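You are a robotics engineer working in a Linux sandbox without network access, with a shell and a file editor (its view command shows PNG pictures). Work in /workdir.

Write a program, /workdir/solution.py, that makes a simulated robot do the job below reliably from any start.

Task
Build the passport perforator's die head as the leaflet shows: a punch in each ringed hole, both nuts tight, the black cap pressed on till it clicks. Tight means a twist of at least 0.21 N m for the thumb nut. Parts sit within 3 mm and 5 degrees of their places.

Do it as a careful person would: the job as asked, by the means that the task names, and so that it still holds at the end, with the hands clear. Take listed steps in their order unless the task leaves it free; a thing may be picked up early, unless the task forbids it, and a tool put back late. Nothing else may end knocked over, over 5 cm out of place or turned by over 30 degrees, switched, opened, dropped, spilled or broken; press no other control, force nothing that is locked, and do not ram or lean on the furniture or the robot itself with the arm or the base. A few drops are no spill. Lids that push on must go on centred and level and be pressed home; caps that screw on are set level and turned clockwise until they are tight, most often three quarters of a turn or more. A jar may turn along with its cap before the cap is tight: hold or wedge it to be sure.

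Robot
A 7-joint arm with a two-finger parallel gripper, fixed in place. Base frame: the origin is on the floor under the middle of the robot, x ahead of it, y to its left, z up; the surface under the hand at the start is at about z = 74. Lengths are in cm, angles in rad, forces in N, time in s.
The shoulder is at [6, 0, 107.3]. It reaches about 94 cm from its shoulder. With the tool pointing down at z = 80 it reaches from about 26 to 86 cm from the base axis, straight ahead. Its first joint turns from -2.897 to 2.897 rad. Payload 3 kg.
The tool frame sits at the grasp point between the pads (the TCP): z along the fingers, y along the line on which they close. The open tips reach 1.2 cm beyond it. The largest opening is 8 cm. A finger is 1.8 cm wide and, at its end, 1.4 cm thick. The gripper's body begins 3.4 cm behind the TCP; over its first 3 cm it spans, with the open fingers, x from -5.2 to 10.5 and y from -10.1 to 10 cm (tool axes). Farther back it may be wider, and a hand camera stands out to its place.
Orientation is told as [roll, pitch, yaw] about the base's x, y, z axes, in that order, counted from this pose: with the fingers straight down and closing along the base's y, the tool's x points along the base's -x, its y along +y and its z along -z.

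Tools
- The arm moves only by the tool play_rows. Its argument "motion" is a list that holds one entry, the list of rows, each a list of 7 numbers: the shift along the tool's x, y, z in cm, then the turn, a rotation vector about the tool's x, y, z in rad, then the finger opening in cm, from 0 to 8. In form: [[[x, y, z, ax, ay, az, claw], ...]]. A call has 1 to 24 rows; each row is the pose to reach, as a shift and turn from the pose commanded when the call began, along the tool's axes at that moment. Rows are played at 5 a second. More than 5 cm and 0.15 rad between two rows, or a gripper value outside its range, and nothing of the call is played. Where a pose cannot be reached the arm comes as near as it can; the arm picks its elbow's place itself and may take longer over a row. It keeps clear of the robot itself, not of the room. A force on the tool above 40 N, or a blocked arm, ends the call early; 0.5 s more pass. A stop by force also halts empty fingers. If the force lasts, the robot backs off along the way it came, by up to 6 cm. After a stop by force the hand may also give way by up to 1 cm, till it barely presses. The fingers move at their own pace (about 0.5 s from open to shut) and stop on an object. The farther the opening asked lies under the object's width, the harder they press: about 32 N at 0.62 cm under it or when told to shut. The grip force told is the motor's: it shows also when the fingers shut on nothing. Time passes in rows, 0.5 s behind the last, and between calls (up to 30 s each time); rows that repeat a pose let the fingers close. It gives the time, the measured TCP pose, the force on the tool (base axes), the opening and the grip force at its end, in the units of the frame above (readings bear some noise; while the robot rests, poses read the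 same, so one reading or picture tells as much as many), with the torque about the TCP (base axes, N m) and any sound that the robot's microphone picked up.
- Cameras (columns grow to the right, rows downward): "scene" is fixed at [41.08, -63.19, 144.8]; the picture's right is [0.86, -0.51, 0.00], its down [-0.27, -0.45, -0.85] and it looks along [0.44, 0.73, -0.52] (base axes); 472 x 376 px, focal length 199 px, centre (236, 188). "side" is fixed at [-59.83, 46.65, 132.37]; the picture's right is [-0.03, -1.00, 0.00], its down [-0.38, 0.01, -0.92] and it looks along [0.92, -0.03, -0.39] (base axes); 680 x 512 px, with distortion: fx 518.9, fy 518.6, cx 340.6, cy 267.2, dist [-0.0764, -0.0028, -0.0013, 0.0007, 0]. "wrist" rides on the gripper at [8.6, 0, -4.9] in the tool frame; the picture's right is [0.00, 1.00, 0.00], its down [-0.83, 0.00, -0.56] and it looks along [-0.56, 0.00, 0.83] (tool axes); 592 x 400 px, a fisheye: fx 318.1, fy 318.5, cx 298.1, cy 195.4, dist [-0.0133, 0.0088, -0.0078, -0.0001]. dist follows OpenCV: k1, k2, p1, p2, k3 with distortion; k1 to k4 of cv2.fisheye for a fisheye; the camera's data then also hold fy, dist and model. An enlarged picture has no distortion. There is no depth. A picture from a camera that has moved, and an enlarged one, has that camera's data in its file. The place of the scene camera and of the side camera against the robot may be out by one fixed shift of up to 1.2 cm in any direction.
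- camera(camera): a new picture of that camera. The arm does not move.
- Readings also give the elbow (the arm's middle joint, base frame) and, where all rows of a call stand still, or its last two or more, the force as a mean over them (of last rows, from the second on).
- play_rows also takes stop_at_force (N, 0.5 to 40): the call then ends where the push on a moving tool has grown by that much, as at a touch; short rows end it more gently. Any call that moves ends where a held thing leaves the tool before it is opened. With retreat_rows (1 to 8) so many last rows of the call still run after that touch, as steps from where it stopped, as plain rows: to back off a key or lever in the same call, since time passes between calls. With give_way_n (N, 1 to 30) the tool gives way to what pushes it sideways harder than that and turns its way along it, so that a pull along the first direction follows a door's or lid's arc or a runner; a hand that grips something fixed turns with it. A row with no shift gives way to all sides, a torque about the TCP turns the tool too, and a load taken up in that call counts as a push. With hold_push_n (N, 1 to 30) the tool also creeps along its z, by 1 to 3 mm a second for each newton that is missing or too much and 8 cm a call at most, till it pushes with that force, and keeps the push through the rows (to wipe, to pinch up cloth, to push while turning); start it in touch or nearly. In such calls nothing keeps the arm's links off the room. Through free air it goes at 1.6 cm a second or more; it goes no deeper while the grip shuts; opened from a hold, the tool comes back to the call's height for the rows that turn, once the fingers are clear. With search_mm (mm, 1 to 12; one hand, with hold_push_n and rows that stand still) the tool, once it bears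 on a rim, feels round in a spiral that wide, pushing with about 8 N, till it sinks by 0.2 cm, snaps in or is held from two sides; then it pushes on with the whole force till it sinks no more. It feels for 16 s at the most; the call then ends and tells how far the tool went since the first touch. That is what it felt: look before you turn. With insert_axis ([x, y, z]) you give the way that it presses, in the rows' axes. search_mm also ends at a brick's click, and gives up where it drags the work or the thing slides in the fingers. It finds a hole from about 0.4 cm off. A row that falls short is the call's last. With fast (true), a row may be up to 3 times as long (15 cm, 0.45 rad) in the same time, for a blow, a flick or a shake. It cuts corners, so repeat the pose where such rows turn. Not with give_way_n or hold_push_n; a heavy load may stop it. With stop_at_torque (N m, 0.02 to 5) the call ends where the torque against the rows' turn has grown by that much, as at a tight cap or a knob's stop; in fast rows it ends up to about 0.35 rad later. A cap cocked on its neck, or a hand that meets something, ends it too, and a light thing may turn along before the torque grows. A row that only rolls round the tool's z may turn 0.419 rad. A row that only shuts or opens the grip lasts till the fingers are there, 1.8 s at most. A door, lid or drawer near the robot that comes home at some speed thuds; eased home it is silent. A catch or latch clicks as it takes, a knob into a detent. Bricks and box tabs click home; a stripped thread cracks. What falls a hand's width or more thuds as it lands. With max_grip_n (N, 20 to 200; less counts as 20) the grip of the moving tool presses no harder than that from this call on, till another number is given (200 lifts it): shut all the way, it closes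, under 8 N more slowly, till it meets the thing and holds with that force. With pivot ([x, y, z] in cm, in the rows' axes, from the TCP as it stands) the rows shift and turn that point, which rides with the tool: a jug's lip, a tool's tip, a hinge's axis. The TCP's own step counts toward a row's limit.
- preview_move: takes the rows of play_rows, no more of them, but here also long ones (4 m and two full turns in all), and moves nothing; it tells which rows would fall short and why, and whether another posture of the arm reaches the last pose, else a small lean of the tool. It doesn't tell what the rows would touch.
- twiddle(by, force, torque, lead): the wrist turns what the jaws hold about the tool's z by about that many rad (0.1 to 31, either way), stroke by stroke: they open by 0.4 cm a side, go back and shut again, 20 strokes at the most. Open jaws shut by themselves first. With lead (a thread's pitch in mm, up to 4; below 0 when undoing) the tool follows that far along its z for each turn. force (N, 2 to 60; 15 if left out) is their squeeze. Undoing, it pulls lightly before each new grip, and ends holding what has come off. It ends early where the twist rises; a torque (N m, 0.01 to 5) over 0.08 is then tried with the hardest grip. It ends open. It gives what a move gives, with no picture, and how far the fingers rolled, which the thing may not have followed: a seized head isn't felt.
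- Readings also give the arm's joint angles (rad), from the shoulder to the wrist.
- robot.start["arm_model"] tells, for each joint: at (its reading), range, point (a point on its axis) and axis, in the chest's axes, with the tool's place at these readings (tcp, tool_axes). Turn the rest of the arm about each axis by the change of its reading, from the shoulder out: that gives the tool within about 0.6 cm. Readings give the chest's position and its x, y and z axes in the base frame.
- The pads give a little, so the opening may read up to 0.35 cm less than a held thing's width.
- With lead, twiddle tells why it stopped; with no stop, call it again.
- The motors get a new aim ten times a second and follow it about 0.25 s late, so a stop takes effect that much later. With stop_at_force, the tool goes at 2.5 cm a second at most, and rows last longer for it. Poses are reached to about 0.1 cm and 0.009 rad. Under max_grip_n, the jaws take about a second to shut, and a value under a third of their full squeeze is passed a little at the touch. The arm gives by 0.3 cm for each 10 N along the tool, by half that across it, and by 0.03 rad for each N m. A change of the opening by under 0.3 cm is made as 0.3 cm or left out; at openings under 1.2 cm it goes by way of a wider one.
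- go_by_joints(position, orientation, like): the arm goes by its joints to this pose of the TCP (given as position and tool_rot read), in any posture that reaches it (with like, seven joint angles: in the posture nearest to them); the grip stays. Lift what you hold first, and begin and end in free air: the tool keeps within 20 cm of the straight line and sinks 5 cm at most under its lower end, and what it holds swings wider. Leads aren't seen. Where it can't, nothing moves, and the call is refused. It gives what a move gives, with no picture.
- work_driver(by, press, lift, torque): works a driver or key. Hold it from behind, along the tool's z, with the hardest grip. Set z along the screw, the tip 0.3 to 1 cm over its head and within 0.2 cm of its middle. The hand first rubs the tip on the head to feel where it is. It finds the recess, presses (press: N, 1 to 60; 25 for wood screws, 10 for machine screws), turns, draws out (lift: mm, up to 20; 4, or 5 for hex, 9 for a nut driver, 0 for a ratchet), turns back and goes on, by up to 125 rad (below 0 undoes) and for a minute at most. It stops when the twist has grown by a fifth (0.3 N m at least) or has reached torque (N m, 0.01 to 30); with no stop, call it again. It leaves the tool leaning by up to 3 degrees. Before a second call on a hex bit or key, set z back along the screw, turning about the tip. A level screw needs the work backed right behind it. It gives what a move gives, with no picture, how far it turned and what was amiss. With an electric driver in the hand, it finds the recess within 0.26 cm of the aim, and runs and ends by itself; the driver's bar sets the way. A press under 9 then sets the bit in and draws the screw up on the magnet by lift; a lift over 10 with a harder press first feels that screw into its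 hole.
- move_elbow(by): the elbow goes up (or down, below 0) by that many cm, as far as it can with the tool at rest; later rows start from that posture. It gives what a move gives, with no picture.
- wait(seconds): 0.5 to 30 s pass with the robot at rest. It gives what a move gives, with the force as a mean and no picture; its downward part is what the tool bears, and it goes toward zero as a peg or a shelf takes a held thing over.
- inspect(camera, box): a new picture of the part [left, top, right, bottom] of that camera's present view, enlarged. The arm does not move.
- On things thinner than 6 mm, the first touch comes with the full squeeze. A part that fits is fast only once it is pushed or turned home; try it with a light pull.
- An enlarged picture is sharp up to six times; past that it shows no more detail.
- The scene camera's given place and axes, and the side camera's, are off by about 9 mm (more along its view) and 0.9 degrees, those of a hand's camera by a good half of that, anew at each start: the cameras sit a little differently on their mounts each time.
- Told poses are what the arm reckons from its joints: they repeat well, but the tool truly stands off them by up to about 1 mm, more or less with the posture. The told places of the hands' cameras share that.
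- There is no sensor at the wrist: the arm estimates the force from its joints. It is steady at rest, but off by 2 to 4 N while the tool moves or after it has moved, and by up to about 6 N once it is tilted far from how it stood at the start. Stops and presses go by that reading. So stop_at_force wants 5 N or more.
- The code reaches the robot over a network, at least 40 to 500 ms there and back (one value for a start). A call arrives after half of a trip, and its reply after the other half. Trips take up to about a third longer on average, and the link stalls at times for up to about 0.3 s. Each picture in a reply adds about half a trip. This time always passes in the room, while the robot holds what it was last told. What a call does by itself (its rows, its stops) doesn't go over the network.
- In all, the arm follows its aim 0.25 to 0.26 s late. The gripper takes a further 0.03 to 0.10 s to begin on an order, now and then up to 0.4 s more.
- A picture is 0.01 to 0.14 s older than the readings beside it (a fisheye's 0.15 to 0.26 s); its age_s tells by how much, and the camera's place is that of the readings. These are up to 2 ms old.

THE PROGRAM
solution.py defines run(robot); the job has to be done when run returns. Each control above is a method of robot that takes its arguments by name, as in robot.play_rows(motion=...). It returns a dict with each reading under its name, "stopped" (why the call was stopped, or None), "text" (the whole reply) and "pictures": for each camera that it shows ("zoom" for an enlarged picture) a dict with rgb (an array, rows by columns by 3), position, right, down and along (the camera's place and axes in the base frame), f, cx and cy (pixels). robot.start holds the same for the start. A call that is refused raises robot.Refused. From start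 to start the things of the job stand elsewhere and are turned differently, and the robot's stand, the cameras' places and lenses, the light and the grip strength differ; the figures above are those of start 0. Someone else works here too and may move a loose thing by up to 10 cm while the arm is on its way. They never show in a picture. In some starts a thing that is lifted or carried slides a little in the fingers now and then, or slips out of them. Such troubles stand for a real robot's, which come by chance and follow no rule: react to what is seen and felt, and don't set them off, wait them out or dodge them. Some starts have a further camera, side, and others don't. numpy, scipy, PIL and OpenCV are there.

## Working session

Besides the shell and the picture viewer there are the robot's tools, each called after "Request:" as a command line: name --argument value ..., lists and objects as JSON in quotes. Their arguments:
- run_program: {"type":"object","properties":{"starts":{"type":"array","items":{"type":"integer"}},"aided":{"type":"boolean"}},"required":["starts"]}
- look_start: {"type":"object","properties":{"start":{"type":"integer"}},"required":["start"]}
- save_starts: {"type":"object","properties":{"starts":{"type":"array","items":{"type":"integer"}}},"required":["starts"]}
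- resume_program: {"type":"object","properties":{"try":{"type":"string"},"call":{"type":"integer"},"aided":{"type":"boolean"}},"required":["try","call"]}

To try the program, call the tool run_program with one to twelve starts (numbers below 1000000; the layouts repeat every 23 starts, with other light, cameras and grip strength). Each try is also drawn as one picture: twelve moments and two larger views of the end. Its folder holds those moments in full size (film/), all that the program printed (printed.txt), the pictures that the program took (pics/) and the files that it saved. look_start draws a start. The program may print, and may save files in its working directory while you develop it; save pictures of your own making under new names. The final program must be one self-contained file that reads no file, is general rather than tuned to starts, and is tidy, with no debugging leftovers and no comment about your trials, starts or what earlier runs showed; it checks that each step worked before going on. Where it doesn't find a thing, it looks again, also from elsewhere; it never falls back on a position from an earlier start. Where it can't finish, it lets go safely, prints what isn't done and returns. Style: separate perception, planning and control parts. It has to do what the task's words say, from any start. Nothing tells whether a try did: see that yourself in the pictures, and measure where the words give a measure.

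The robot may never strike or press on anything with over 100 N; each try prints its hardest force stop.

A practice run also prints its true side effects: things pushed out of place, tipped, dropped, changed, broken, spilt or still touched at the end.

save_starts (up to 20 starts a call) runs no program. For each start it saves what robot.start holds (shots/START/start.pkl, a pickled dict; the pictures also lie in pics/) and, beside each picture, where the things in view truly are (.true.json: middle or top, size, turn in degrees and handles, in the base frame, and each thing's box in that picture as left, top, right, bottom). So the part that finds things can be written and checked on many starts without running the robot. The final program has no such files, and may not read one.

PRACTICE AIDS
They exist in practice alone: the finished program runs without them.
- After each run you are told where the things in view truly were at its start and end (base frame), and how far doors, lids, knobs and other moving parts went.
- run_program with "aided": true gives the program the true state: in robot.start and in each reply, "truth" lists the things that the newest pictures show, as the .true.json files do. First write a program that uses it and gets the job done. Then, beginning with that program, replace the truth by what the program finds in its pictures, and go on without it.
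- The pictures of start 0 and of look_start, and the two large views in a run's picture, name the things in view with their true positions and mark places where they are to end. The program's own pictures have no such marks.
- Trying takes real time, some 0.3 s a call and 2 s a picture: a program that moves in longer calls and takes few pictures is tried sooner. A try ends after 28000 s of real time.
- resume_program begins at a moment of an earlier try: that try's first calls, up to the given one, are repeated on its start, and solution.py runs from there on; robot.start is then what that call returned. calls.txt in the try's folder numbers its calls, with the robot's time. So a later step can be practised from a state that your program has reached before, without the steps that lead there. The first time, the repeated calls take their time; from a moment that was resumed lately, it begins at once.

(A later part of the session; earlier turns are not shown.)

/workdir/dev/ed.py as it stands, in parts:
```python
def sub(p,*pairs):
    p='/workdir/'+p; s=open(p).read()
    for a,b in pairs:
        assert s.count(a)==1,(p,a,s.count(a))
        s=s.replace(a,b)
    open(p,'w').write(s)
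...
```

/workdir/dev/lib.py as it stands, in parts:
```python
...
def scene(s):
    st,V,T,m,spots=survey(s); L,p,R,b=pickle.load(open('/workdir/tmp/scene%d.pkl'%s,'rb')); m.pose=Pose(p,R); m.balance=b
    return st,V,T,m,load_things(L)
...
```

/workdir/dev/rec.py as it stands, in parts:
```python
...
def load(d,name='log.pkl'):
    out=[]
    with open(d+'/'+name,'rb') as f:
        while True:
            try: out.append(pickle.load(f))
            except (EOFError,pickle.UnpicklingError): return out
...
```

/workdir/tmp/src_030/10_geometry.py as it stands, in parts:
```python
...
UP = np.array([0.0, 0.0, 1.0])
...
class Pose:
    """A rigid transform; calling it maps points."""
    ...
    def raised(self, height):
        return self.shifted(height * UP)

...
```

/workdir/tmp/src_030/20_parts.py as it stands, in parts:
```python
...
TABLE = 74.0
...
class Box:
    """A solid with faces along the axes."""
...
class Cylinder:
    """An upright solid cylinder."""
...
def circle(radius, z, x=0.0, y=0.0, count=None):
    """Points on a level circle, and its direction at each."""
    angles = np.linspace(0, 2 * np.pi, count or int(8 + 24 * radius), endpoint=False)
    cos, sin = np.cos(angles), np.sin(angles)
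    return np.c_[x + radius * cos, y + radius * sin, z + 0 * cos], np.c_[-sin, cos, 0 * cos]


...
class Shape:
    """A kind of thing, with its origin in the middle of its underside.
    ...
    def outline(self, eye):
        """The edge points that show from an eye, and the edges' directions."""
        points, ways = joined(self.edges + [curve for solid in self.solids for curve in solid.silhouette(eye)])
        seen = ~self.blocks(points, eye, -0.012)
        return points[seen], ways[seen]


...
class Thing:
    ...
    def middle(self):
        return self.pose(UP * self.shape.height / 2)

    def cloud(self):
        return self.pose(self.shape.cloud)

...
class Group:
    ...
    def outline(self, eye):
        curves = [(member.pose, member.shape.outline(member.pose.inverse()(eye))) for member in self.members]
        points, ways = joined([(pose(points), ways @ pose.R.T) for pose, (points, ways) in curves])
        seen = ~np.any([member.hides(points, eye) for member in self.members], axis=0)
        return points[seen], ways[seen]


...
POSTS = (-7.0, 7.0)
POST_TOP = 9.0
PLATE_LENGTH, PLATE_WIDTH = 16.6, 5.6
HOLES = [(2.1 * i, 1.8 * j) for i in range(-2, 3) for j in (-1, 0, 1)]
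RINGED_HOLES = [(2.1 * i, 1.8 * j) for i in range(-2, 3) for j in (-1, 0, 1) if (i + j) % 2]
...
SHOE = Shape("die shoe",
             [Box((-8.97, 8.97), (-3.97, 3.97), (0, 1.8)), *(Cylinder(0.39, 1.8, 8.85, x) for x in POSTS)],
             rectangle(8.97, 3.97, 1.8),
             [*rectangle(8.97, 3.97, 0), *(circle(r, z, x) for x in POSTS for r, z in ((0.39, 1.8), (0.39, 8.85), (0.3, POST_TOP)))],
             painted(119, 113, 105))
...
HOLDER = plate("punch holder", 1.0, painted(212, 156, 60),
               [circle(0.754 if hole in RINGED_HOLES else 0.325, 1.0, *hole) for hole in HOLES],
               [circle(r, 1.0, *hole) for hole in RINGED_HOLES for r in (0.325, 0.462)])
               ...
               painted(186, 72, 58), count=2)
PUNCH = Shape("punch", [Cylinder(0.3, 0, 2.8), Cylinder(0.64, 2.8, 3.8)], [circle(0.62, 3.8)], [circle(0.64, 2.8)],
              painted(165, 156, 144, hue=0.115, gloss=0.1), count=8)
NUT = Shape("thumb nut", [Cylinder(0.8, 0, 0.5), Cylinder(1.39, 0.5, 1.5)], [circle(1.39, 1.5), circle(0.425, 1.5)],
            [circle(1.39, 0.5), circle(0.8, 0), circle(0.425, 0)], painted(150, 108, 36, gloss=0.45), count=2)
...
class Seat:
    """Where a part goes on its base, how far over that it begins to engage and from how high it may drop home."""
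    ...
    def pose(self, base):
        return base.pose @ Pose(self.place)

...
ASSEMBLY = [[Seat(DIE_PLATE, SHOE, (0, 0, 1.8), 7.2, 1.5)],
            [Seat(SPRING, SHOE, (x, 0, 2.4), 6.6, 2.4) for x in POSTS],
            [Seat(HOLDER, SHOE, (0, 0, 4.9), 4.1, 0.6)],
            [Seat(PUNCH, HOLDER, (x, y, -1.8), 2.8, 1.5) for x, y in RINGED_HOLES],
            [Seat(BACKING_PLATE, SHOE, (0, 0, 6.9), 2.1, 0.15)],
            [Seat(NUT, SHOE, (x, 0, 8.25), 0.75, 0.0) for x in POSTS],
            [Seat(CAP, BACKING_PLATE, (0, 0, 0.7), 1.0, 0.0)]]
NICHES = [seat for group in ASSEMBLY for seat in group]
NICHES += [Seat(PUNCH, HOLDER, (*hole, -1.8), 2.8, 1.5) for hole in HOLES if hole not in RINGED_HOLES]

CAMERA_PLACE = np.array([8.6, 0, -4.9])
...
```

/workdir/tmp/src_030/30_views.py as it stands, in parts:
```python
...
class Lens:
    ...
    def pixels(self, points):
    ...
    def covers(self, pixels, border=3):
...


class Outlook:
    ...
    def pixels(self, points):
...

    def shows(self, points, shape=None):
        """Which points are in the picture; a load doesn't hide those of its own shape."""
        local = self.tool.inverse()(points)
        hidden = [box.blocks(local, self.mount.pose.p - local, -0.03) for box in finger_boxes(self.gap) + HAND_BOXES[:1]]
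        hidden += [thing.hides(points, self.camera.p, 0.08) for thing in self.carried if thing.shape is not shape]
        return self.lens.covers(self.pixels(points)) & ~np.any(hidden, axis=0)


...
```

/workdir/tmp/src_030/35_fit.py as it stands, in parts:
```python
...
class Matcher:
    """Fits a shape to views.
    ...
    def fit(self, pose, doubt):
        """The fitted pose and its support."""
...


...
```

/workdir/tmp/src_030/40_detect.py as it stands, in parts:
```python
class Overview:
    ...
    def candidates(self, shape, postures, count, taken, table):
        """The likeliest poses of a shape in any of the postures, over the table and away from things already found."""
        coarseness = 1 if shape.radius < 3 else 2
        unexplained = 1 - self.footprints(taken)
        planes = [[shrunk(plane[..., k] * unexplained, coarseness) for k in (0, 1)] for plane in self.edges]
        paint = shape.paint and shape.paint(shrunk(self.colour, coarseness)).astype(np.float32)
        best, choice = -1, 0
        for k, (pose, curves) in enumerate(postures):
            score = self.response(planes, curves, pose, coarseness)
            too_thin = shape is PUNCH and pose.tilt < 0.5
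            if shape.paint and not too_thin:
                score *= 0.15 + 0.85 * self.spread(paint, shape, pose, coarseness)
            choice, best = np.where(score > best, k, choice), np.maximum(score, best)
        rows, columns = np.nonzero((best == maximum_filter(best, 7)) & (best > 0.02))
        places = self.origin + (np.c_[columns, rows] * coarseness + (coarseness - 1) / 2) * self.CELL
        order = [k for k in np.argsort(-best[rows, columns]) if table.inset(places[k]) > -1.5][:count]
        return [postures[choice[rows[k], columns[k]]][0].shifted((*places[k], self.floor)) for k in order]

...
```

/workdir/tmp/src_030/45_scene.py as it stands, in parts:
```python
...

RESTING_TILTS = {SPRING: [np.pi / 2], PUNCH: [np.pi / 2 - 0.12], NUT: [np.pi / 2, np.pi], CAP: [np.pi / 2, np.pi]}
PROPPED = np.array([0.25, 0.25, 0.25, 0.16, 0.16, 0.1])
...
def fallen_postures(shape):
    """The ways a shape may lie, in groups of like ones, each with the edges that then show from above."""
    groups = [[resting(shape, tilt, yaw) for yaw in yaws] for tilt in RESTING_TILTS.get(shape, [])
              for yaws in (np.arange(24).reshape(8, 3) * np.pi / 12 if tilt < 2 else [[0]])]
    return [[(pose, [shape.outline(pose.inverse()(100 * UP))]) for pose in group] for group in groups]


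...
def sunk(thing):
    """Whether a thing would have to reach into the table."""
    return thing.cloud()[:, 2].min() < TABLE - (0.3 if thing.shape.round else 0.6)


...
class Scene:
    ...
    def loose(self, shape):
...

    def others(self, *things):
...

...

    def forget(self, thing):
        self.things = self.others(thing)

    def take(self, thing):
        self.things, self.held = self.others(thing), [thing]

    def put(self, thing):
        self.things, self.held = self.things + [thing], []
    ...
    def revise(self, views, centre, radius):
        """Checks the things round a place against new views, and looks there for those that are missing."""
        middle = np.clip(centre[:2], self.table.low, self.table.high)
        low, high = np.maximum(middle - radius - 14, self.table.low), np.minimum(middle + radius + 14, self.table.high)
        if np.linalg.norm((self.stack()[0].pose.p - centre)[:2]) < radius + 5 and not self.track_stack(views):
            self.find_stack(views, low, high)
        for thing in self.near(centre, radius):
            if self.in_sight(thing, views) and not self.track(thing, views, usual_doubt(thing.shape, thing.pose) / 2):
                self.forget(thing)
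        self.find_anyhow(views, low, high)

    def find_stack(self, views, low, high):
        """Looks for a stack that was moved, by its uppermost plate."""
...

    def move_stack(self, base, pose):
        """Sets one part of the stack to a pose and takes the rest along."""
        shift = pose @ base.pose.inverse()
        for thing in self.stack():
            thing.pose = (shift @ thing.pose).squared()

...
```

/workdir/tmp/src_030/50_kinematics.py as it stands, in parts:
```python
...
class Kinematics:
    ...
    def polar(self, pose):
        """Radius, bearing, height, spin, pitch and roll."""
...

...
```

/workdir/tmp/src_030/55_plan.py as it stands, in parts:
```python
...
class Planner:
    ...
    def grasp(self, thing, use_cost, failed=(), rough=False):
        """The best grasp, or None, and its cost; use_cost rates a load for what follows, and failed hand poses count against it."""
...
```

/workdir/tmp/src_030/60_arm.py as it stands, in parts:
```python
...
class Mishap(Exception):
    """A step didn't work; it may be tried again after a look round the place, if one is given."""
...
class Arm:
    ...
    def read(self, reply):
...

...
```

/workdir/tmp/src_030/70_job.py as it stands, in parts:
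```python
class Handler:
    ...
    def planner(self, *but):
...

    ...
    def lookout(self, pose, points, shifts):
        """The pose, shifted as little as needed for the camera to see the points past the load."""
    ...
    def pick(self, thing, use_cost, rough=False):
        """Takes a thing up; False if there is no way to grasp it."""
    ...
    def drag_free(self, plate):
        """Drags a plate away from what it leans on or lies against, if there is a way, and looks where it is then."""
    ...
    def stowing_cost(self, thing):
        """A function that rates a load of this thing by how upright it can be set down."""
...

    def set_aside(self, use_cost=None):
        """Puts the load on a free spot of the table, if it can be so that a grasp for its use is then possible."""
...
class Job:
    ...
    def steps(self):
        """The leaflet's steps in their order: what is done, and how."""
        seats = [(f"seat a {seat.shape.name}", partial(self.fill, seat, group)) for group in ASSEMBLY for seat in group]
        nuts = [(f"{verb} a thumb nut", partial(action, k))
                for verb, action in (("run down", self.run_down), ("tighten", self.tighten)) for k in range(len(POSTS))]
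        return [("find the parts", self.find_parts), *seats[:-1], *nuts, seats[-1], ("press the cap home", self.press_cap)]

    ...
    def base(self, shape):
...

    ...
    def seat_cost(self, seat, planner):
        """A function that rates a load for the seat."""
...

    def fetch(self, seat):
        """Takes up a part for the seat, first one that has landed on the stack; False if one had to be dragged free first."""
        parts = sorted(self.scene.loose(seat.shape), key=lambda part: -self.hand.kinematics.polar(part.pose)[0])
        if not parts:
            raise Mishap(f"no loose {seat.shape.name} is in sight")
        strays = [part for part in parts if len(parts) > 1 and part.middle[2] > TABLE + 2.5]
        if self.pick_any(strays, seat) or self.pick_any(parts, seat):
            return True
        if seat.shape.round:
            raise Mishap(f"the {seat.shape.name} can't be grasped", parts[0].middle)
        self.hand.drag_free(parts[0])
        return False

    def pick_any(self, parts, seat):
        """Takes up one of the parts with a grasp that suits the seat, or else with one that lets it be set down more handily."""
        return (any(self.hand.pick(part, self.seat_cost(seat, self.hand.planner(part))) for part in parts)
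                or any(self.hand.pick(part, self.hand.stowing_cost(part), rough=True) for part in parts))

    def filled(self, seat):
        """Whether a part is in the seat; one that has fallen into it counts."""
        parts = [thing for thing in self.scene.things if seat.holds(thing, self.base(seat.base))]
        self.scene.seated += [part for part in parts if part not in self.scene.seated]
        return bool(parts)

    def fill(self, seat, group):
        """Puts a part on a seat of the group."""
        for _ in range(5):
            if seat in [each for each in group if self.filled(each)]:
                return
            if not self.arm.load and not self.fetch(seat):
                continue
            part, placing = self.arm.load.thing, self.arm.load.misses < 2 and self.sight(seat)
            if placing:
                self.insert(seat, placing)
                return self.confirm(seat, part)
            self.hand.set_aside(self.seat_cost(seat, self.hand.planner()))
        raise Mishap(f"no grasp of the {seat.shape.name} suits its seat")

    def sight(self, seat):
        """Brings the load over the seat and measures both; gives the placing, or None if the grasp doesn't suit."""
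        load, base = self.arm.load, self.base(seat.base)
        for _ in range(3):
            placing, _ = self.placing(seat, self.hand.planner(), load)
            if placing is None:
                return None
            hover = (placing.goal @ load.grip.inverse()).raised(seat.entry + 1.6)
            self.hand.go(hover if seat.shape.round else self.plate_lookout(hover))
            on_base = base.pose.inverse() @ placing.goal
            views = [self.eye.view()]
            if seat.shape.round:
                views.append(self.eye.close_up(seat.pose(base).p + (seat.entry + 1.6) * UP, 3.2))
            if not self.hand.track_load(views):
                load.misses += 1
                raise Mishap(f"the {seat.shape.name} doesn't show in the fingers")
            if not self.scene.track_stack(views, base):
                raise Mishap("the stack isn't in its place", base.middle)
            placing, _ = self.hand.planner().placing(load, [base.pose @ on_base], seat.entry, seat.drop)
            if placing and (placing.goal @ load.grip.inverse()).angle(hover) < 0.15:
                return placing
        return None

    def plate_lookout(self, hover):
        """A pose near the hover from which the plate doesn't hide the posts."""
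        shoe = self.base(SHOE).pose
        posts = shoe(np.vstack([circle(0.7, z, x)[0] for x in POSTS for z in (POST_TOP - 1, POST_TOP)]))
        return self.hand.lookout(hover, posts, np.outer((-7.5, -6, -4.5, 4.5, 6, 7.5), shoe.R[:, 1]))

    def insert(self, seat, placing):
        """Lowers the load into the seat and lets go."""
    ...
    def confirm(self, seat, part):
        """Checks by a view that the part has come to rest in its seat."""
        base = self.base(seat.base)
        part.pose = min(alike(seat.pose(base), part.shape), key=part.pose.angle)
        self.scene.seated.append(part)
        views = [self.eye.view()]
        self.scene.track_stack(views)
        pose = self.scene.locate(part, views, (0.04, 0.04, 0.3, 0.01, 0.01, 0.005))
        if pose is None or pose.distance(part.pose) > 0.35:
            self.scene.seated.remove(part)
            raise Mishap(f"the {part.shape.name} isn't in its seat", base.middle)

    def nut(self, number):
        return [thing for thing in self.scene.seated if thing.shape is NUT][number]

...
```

```bash
cd /workdir; export OMP_NUM_THREADS=1 OPENBLAS_NUM_THREADS=1; python - <<'E'
import sys; sys.path.insert(0,'dev')
from ed import *
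sub('src/20_parts.py',
("""NUT = Shape("thumb nut",""","""SHANK = 2.8
EMPTY_HOLE = Shape("empty hole", [Box((-0.3, 0.3), (-0.3, 0.3), (-0.5, -0.1))], [circle(0.325, 0), circle(0.462, 0)])
NUT = Shape("thumb nut","""),
("""NICHES = [seat for group in ASSEMBLY for seat in group]
NICHES += [Seat(PUNCH, HOLDER, (*hole, -1.8), 2.8, 1.5) for hole in HOLES if hole not in RINGED_HOLES]
""","""SEATS = [seat for group in ASSEMBLY for seat in group]
NICHES = SEATS + [Seat(PUNCH, HOLDER, (*hole, -1.8), SHANK, 1.5) for hole in HOLES if hole not in RINGED_HOLES]
"""),
("Seat(PUNCH, HOLDER, (x, y, -1.8), 2.8, 1.5)","Seat(PUNCH, HOLDER, (x, y, -1.8), SHANK, 1.5)"))
s=open('src/20_parts.py').read()
s=s.replace("SHANK = 2.8\n","").replace("""PUNCH = Shape("punch", [Cylinder(0.3, 0, 2.8), Cylinder(0.64, 2.8, 3.8)], [circle(0.62, 3.8)], [circle(0.64, 2.8)],""","""PUNCH = Shape("punch", [Cylinder(0.3, 0, SHANK), Cylinder(0.64, SHANK, 3.8)], [circle(0.62, 3.8)], [circle(0.64, SHANK)],""").replace("POST_TOP = 9.0\n","POST_TOP = 9.0\nSHANK = 2.8\n")
open('src/20_parts.py','w').write(s)
sub('src/30_views.py',("        return self.lens.covers(self.pixels(points)) & ~np.any(hidden, axis=0)","        return self.lens.covers(self.pixels(points)) & ~np.any(hidden, axis=0) & (points[:, 2] > TABLE - 0.6)"))
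sub('src/40_detect.py',("too_thin = shape is PUNCH and pose.tilt < 0.5","too_thin = shape is PUNCH and pose.tilt < 0.5 and pose.p[2] > -1"))
sub('src/45_scene.py',
("PUNCH: [np.pi / 2 - 0.12],","PUNCH: [np.pi / 2 - 0.12, np.pi],"),
("""    return [[(pose, [shape.outline(""","""    groups += [[Pose(-SHANK * UP)]] * (shape is PUNCH)
    return [[(pose, [shape.outline("""),
('''    """The ways a shape may lie, in groups of like ones, each with the edges that then show from above."""''',
 '''    """The ways a shape may lie or stick in its floor, in groups of like ones, each with the edges that then show from above."""'''),
('''    """Whether a thing would have to reach into the table."""
    return thing.cloud()[:, 2].min() < TABLE - (0.3 if thing.shape.round else 0.6)''',
'''    """Whether a thing would have to reach into the table, with more than the shank of an upright punch."""
    allowed = SHANK + 0.3 if thing.shape is PUNCH and thing.pose.tilt < 0.05 else 0.3 if thing.shape.round else 0.6
    return thing.cloud()[:, 2].min() < TABLE - allowed'''),
("""    def forget(self, thing):
        self.things = self.others(thing)

    def take(self, thing):
        self.things, self.held = self.others(thing), [thing]
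""","""    def forget(self, thing):
        self.things, self.seated = self.others(thing), [part for part in self.seated if part is not thing]

    def take(self, thing):
        self.forget(thing)
        self.held = [thing]
"""),
("""            self.find_stack(views, low, high)
        for thing""","""            self.find_stack(views, low, high)
        self.check_punches(views)
        for thing"""),
("""    def move_stack(self, base, pose):""","""    def seated_punches(self):
        return [part for part in self.seated if part.shape is PUNCH]

    def check_punches(self, views):
        \"\"\"Forgets the seated punches whose holes show empty; False if there are any.\"\"\"
        def empty(punch):
            return Matcher(EMPTY_HOLE, views, self.others(punch)).fit(punch.pose.raised(SHANK), (0.04, 0.04, 0, 0, 0, 0))[1] > 0.33

        gone = list(filter(empty, self.seated_punches()))
        for punch in gone:
            self.forget(punch)
        return not gone

    def move_stack(self, base, pose):"""))
s=open('src/70_job.py').read()
a=s.index('    def fetch(self, seat):'); b=s.index('    def pick_any(')
s=s[:a]+'''    def fetch(self, seat):
        """Takes up a part for the seat, first one that has landed on the stack; False if room had to be made for it first."""
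        parts = sorted(self.scene.loose(seat.shape), key=lambda part: -self.hand.kinematics.polar(part.pose)[0])
        if not parts:
            raise Mishap(f"no loose {seat.shape.name} is in sight")
        strays = [part for part in parts if part.middle[2] > TABLE + 2.5]
        if self.pick_any(strays, seat):
            return True
        if any(map(self.make_room, strays)):
            return False
        if self.pick_any([part for part in parts if part not in strays], seat):
            return True
        if seat.shape.round:
            raise Mishap(f"the {seat.shape.name} can't be grasped", parts[0].middle)
        self.hand.drag_free(parts[0])
        return False

    def make_room(self, stray):
        """Takes out the seated punch that is nearest to a stray part and sets it aside; False if there is none to take."""
        def gap(punch):
            return np.linalg.norm(stray.cloud() - punch.pose(UP * PUNCH.height), axis=1).min()

        for punch in sorted(self.scene.seated_punches(), key=gap):
            if gap(punch) < 3.0 and self.hand.pick(punch, self.hand.stowing_cost(punch)):
                self.hand.set_aside()
                return True
        return False

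'''+s[b:]
a=s.index('    def fill(self, seat, group):'); b=s.index('    def sight(')
s=s[:a]+'''    def fill(self, last):
        """Puts a part on a seat, and first a punch into each hole before it that has lost its own."""
        seats = [seat for seat in SEATS[:SEATS.index(last)] if seat.shape is PUNCH] + [last]
        for _ in range(16):
            filled = [seat for seat in SEATS if (seat in seats or seat.shape is last.shape) and self.filled(seat)]
            empty = [seat for seat in seats if seat not in filled]
            if not empty:
                return
            if self.arm.load and self.arm.load.thing.shape is not empty[0].shape:
                self.hand.set_aside()
            if self.arm.load or self.fetch(empty[0]):
                self.deliver(empty[0])
        raise Mishap(f"no grasp of the {last.shape.name} suits its seat")

    def deliver(self, seat):
        """Puts the load on the seat or, if it can't go there as it is held, sets it down for a better grasp."""
        part, placing = self.arm.load.thing, self.arm.load.misses < 2 and self.sight(seat)
        if placing:
            self.insert(seat, placing)
            self.confirm(seat, part)
        else:
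            self.hand.set_aside(self.seat_cost(seat, self.hand.planner()))

'''+s[b:]
open('src/70_job.py','w').write(s)
sub('src/70_job.py',
("""partial(self.fill, seat, group)) for group in ASSEMBLY for seat in group]""","""partial(self.fill, seat)) for seat in SEATS]"""),
("""                raise Mishap("the stack isn't in its place", base.middle)
""","""                raise Mishap("the stack isn't in its place", base.middle)
            if not self.scene.check_punches(views):
                self.hand.set_aside()
                raise Mishap("a punch has come out of its hole", base.middle)
"""),
('''        """A pose near the hover from which the plate doesn't hide the posts."""
        shoe = self.base(SHOE).pose
        posts = shoe(np.vstack([circle(0.7, z, x)[0] for x in POSTS for z in (POST_TOP - 1, POST_TOP)]))
        return self.hand.lookout(hover, posts, np.outer((-7.5, -6, -4.5, 4.5, 6, 7.5), shoe.R[:, 1]))''',
'''        """A pose near the hover from which the plate hides neither the posts nor the punches."""
        shoe = self.base(SHOE).pose
        posts = [shoe(circle(0.7, z, x)[0]) for x in POSTS for z in (POST_TOP - 1, POST_TOP)]
        heads = [punch.pose(circle(0.7, SHANK)[0]) for punch in self.scene.seated_punches()]
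        shifts = [side * reach * shoe.R[:, 1] for side in (-1, 1) for reach in (4.5, 6, 7.5, 9, 10.5)]
        return self.hand.lookout(hover, np.vstack(posts + heads), shifts)'''),
("""            self.scene.seated.remove(part)
            raise Mishap(f"the {part.shape.name} isn't in its seat", base.middle)
""","""            self.scene.seated.remove(part)
            raise Mishap(f"the {part.shape.name} isn't in its seat", base.middle)
        if not self.scene.check_punches(views):
            raise Mishap("a punch has come out of its hole", base.middle)
"""))
E
grep -n "ASSEMBLY" src/*.py | cut -c1-120; grep -n "\.shows(" src/*.py | cut -c1-150; cat tmp/c8.py; cat tmp/p7.py
```

```text
src/20_parts.py:260:ASSEMBLY = [[Seat(DIE_PLATE, SHOE, (0, 0, 1.8), 7.2, 1.5)],
src/20_parts.py:267:SEATS = [seat for group in ASSEMBLY for seat in group]
src/35_fit.py:25:        seen = self.shows(world)
src/35_fit.py:35:        return self.view.shows(points, self.shape) & ~np.any(hidden, axis=0)
src/35_fit.py:39:        columns, rows = np.rint(self.view.pixels(points[self.shows(points)])).astype(int).T
src/70_job.py:54:            shown = Outlook(tool, self.arm.gap, self.eye.mount, load).shows(points).mean()
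"revise at given states: RUN:n"
import sys; sys.path.insert(0,'/workdir/dev')
from corpus import *
G={}; _ac=Scene.accept
def ac(self,shape,rated):
    G['out']+=[(r,Thing(shape,p)) for p,r in rated]; _ac(self,shape,rated)
Scene.accept=ac
for a in sys.argv[1:]:
    run,n=a.split(':'); S=next(s for s in states(run) if s['n']==int(n)); sc,V,T,m=rebuild(run,S); G['out']=[]; old=list(sc.things); t0=time.time(); sc.revise(V,S['centre'],S['radius'])
    f=lambda t:'%s t%.1f z%.1f e%s'%(t.shape.name,t.pose.tilt,t.middle[2]-74,'?' if err(t,T) is None else '%.1f'%np.linalg.norm(err(t,T)))
    print(a,'%.0fs'%(time.time()-t0),'new',[f(t) for t in sc.things if t not in old],'missing',[s.name for s in sc.missing()],'| top',['%.2f %s'%(r,f(t)) for r,t in sorted(G['out'],key=lambda x:-x[0])[:5]])
"plans for the fallen parts after revise states: RUN:n (the state after call n)"
import sys; sys.path.insert(0,'/workdir/dev')
from corpus import *
for a in sys.argv[1:]:
    run,n=a.split(':'); S=next(s for s in rec.load('/workdir/runs/'+run,'states.pkl') if s['n']>=int(n) and s['kind']=='revise'); sc,V,T,m=rebuild(run,S); sc.revise(V,S['centre'],S['radius']); k=Kinematics(log(run)[0][2]); aim=Pose(*S['aim'])
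    for th in [t for t in sc.things if t not in sc.seated and t.shape.paint and t.pose.tilt>.3]:
        t0=time.time(); P=Planner(k,sc.others(th),aim); spots=list(itertools.islice(P.free_spots(th.shape,sc.table,th.middle),0,40,8))
        g,c=P.grasp(th,lambda L:next((3*r for r,*_ in P.stowings(L,spots[:1])),np.inf),(),True); sh=sc.stack()[0].pose
        o=g and 'w%.1f rough%d c%.1f yaw%.2f p%.2f part in tool %s'%(g.width,g.rough,c,wrap(hand_yaw(g.tool.R)-sh.yaw),hand_angles(g.tool.R)[1],g.tool.inverse()(th.middle).round(1))
        if not g and not th.shape.round: w=P.dragging(th,sc.table); o=w and 'drag %s %s shift %s'%(sh.inverse()(w[0].p),np.round(hand_angles(w[0].R),2),sh.R.T@w[1])
        print(a,th.shape.name,sh.inverse()(th.middle).round(1),(sh.R.T@th.pose.R[:,2]).round(1),'->',o,'%.0fs'%(time.time()-t0),flush=True)
```

```bash
cd /workdir; ls; wc -l src/*; cat dev/build.sh; cat dev/wrap.py
```

```text
dev
pics
runs
shots
solution.py
src
start0
tmp
     6 src/00_head.py
   111 src/10_geometry.py
   293 src/20_parts.py
   151 src/30_views.py
   184 src/35_fit.py
    99 src/40_detect.py
   300 src/45_scene.py
    86 src/50_kinematics.py
   337 src/55_plan.py
   129 src/60_arm.py
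   512 src/70_job.py
  2208 total
#!/bin/bash
# build.sh [dev]  -> solution.py
cd /workdir
python - "$@" <<'PY'
import glob,sys
parts=[open(f).read().strip('\n') for f in sorted(glob.glob('src/[0-9]*.py'))]
text=parts[0]+'\n'+'\n\n\n'.join(parts[1:])+'\n'
if 'dev' in sys.argv: text+=open('dev/wrap.py').read()
compile(text,'solution.py','exec'); open('solution.py','w').write(text); print(len(text.splitlines()),'lines')
PY

# ---------------- dev wrapper (not part of the final program) ----------------
import sys as _sys, time as _time, traceback as _tb, pickle as _pk, json as _js, os as _os
_sys.path.insert(0,'/workdir/dev')
import rec as _rec
np.set_printoptions(precision=2,suppress=True,linewidth=250)
cv2.setNumThreads(1)
_C=_js.load(open('/workdir/dev/cfg.json')); _C={**_C,**_C.get(_os.getcwd().split('start')[-1],{})}; _rng=np.random.default_rng(abs(hash(_os.getcwd()))%2**31)
_T=open('trace.txt','w'); _S={'r':None,'t':0,'depth':0,'fits':open('fits.pkl','wb'),'states':open('states.pkl','wb'),'drop':None,'prints':0,'drops':0}
_N={'stack':'die shoe','punch':'die punch','spring':'urethane spring','cap':'strike cap','plate rest':'die plate rest'}
_SH={s.name:s for s in (SHOE,BLOCK,REST,LEAFLET,*PLATES,SPRING,NUT,CAP,PUNCH)}
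def _f(x):
    if isinstance(x,Pose): return '%s/%s'%(x.p,np.array(hand_angles(x.R)) if x.R[2,2]<-.3 else turn_vector(x.R))
    if isinstance(x,Thing): return '%s@%s'%(x.shape.name,x.pose.p)+('T%.2f'%x.pose.tilt if x.pose.tilt>.05 else '')
    if isinstance(x,Seat): return '%s%s'%(x.shape.name,np.array(x.place))
    if isinstance(x,Placing): return 'drop %.2f %s'%(x.drop,_f(x.goal))
    if isinstance(x,Grasp): return 'w%.1f %s'%(x.width,_f(x.tool))
    if isinstance(x,float): return '%.2f'%x
    if isinstance(x,list): return '%dv'%len(x) if x and isinstance(x[0],View) else ''
    if callable(x): return '.'
    return str(x)[:60]
def _log(*a): print('%4d %6.1f'%(_S['r'].n,_S['r'].time),' '*_S['depth'],*a,file=_T,flush=True)
def _wrap(cls,name,pre=True,post=None):
    f=getattr(cls,name)
    def g(self,*a,**k):
        if pre: _log('>',name,*map(_f,a))
        _S['depth']+=1
        try: r=f(self,*a,**k)
        except Mishap as e:
            if not getattr(e,'seen',0): e.seen=1; _log('MISHAP',*e.args)
            raise
        finally: _S['depth']-=1
        if post: post(self,r,*a,**k)
        return r
    setattr(cls,name,g)
def _truth(shape,pose):
    mid=pose(UP*(4.5 if shape.height>8 else shape.height/2))
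    c=[mid-x['centre'] for x in (_S['r'].truth or []) if x['name']==_N.get(shape.name,shape.name)]
    return min(c,key=np.linalg.norm) if c else ''
_fit=Matcher.fit
def _fit2(self,pose,doubt):
    p,r=_fit(self,pose,doubt); f=_sys._getframe(1); caller=f.f_code.co_name
    if caller=='<listcomp>': caller=f.f_back.f_code.co_name
    if caller in('locate','still_there','track_stack','track_load'):
        _log({'still_there':'chk','track_load':'load'}.get(caller,'fit'),self.shape.name,'%.2f'%r,'d',p.p-pose.p,turn_vector(p.R@pose.R.T),'err',_truth(self.shape,p))
        _pk.dump(dict(n=_S['r'].n,caller=caller,shape=self.shape.name,views=[v.n for v in self.views],prior=(pose.p,pose.R),pose=(p.p,p.R),doubt=doubt,axes=self.axes,rating=r,others=[(t.shape.name,t.pose.p,t.pose.R) for t in self.others],mount=(self.views[0].mount.pose.p,self.views[0].mount.pose.R,self.views[0].mount.balance)),_S['fits']); _S['fits'].flush()
    return p,r
Matcher.fit=_fit2
_vi=View.__init__
def _vi2(self,*a): _vi(self,*a); self.n=_S['r'].n
View.__init__=_vi2
def _tt(t): return (t.shape.name,t.pose.p,t.pose.R)
def _dump(kind,**k):
    j=_S['job']; sc=j.scene; m=j.eye.mount; L=j.arm.load
    _pk.dump(dict(k,kind=kind,n=_S['r'].n,things=[_tt(t) for t in sc.things],seated=[sc.things.index(t) for t in sc.seated],table=sc.table and dict(vars(sc.table)),mount=(m.pose.p,m.pose.R,m.balance),
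        load=L and (_tt(L.thing),L.grip.p,L.grip.R,L.width),claw=j.arm.claw,aim=(j.arm.aim.p,j.arm.aim.R),middle=j.hand.middle_bearing,step=_S.get('step',0)),_S['states']); _S['states'].flush()
_rv=Scene.revise
def _rv2(self,views,centre,radius):
    _dump('revise',views=[v.n for v in views],centre=centre,radius=radius); old=list(self.things); _rv(self,views,centre,radius)
    _log('revised: gone',*[_f(t) for t in old if t not in self.things],'| new',*['%s err %s'%(_f(t),_truth(t.shape,t.pose)) for t in self.things if t not in old],'| missing',[s.name for s in self.missing()])
    for s in self.parts_missing(): _log('   truth',[(x['centre'],x['tilt']) for x in (_S['r'].truth or []) if x['name']==_N.get(s.name,s.name) and not any(np.linalg.norm(t.middle-x['centre'])<.6 for t in self.all(s))])
Scene.revise=_rv2
def _scene(self,r,*a,**k): _log('scene',len(self.things),'missing',[s.name for s in self.missing()],*[_f(t) for t in self.things])
def _arm_drop(s,r,thing,*a,**k):
    if r and _rng.random()<_C.get('drop',{}).get(thing.shape.name,0) and _S['drops']<_C.get('most',99) and _S.get('last')!=_S['step']: _S['drop']=_rng.uniform(*_C.get('range',(0,1.2)))
_play=Arm.play
def _play2(self,path,claw=None,**k):
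    if _S['drop'] is not None and self.load and _sys._getframe(1).f_code.co_name=='go':
        u,_S['drop']=_S['drop'],None; _S['drops']+=1; _S['last']=_S['step']; n=min(len(path)-1,int(u*len(path))); a=max(0,n-12)
        if a: _play(self,path[:a])
        P=(path+[path[-1]]*4)[a:n+3]; steps=[self.aim.inverse()@p for p in P]
        self.read(self.robot.play_rows(motion=[[np.r_[s.p,turn_vector(s.R),0 if i<n-a else self.load.width+1.2].tolist() for i,s in enumerate(steps)]])); self.aim=self.pose
        _log('DROP',self.load.thing.shape.name,'u %.2f'%u,_f(path[n])); self.read(self.robot.play_rows(motion=[[[0]*7]])); raise Mishap('dropped on purpose')
    return _play(self,path,claw,**k)
Arm.play=_play2
for _n in('fill','run_down','tighten','press_cap','confirm','insert','strokes'): _wrap(Job,_n)
_wrap(Job,'sight',post=lambda s,r,*a:_log('=',_f(r),'grip',_f(s.arm.load.grip)))
_wrap(Job,'gauge',pre=False,post=lambda s,r,*a:_log('gauge %.2f'%r))
_wrap(Job,'fetch',pre=False); _wrap(Handler,'pick',post=_arm_drop)
for _n in('take','drag_free','set_aside','recover','look_round','release','search_table'): _wrap(Handler,_n)
_wrap(Handler,'go',pre=False,post=lambda s,r,*a:_log('went',_f(s.arm.pose),'e',s.arm.pose.p-a[0].p,'q',np.array(s.arm.joints)[[2,3,4,6]]))
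_wrap(Scene,'survey',pre=False,post=_scene); _wrap(Scene,'find_stack')
_wrap(Arm,'feel',pre=False,post=lambda s,r,*a:_log('feel e',s.pose.p-a[0].p,(s.stopped or '')[:50]))
_wrap(Arm,'line_up',pre=False,post=lambda s,r,*a:_log('lined',s.pose.p-a[0].p,turn_vector(s.pose.R@a[0].R.T)*10))
_wrap(Arm,'swing',pre=False,post=lambda s,r,*a:_log('swung') if _S['r'].n>45 else 0)
_wrap(Scene,'move_stack',pre=False,post=lambda s,r,*a:_log('stack',a[0].shape.name,a[1].p,'%.3f'%a[1].yaw,'err',_truth(a[0].shape,a[1])))
_wrap(Arm,'wipe',post=lambda s,r,*a:_log('wiped',_f(s.pose),s.stopped)); _wrap(Arm,'wiggle'); _wrap(Arm,'set_fingers',pre=False,post=lambda s,r,*a:_log('fingers',a[0],s.gap))
_wrap(Arm,'twiddle',pre=False,post=lambda s,r,*a,**k:_log('twiddle',s.stopped))
_rc=Handler.recover
def _rc2(self,place): _dump('recover',place=place); _S['drop']=None; return _rc(self,place)
Handler.recover=_rc2
_ps=Job.persist
def _ps2(self,step):
    if _S.get('step',0)>=_C.get('stop',99): raise Mishap('dev stop')
    _dump('step'); _ps(self,step); _S['step']=_S.get('step',0)+1
Job.persist=_ps2
def _restore(j,st):
    sc=j.scene; T=lambda n,p,R:Thing(_SH[n],Pose(p,R)); sc.things=[T(*t) for t in st['things']]; sc.seated=[sc.things[i] for i in st['seated']]
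    sc.table=TableTop.__new__(TableTop); vars(sc.table).update(st['table']); m=j.eye.mount; m.pose=Pose(*st['mount'][:2]); m.balance=st['mount'][2]
    j.arm.claw=st['claw']; j.arm.aim=Pose(*st['aim']); j.hand.middle_bearing=st['middle']; _S['step']=st['step']; rest=j.steps()[st['step']:]; j.steps=lambda:rest
    if st['load']: t,p,R,w=st['load']; j.arm.load=Load(T(*t),Pose(p,R),w); sc.held=[j.arm.load.thing]
    if st['kind']=='recover': j.hand.recover(st['place'])
def run(robot):
    _S['r']=r=_rec.Rec(robot); t=_time.time(); c=_time.process_time()
    try:
        st=None
        if _C.get('resume'):
            d='/workdir/runs/'+_C['resume']; st=[s for s in _rec.load(d,'states.pkl') if s['n']==_C['call'] and s['kind']!='revise'][0]
            r.start={**_pk.load(open(d+'/log.pkl','rb'))[2],**{k:v for k,v in r.start.items() if k!='arm_model'}}
        _S['job']=j=Job(r)
        if st: _restore(j,st)
        j.run()
    except Exception: print(_tb.format_exc()[-900:])
    print('calls %d sim %.0f real %.0f cpu %.0f drops %d'%(r.n,r.time,_time.time()-t,_time.process_time()-c,_S['drops']),'MB',__import__('resource').getrusage(0).ru_maxrss//1024)
```

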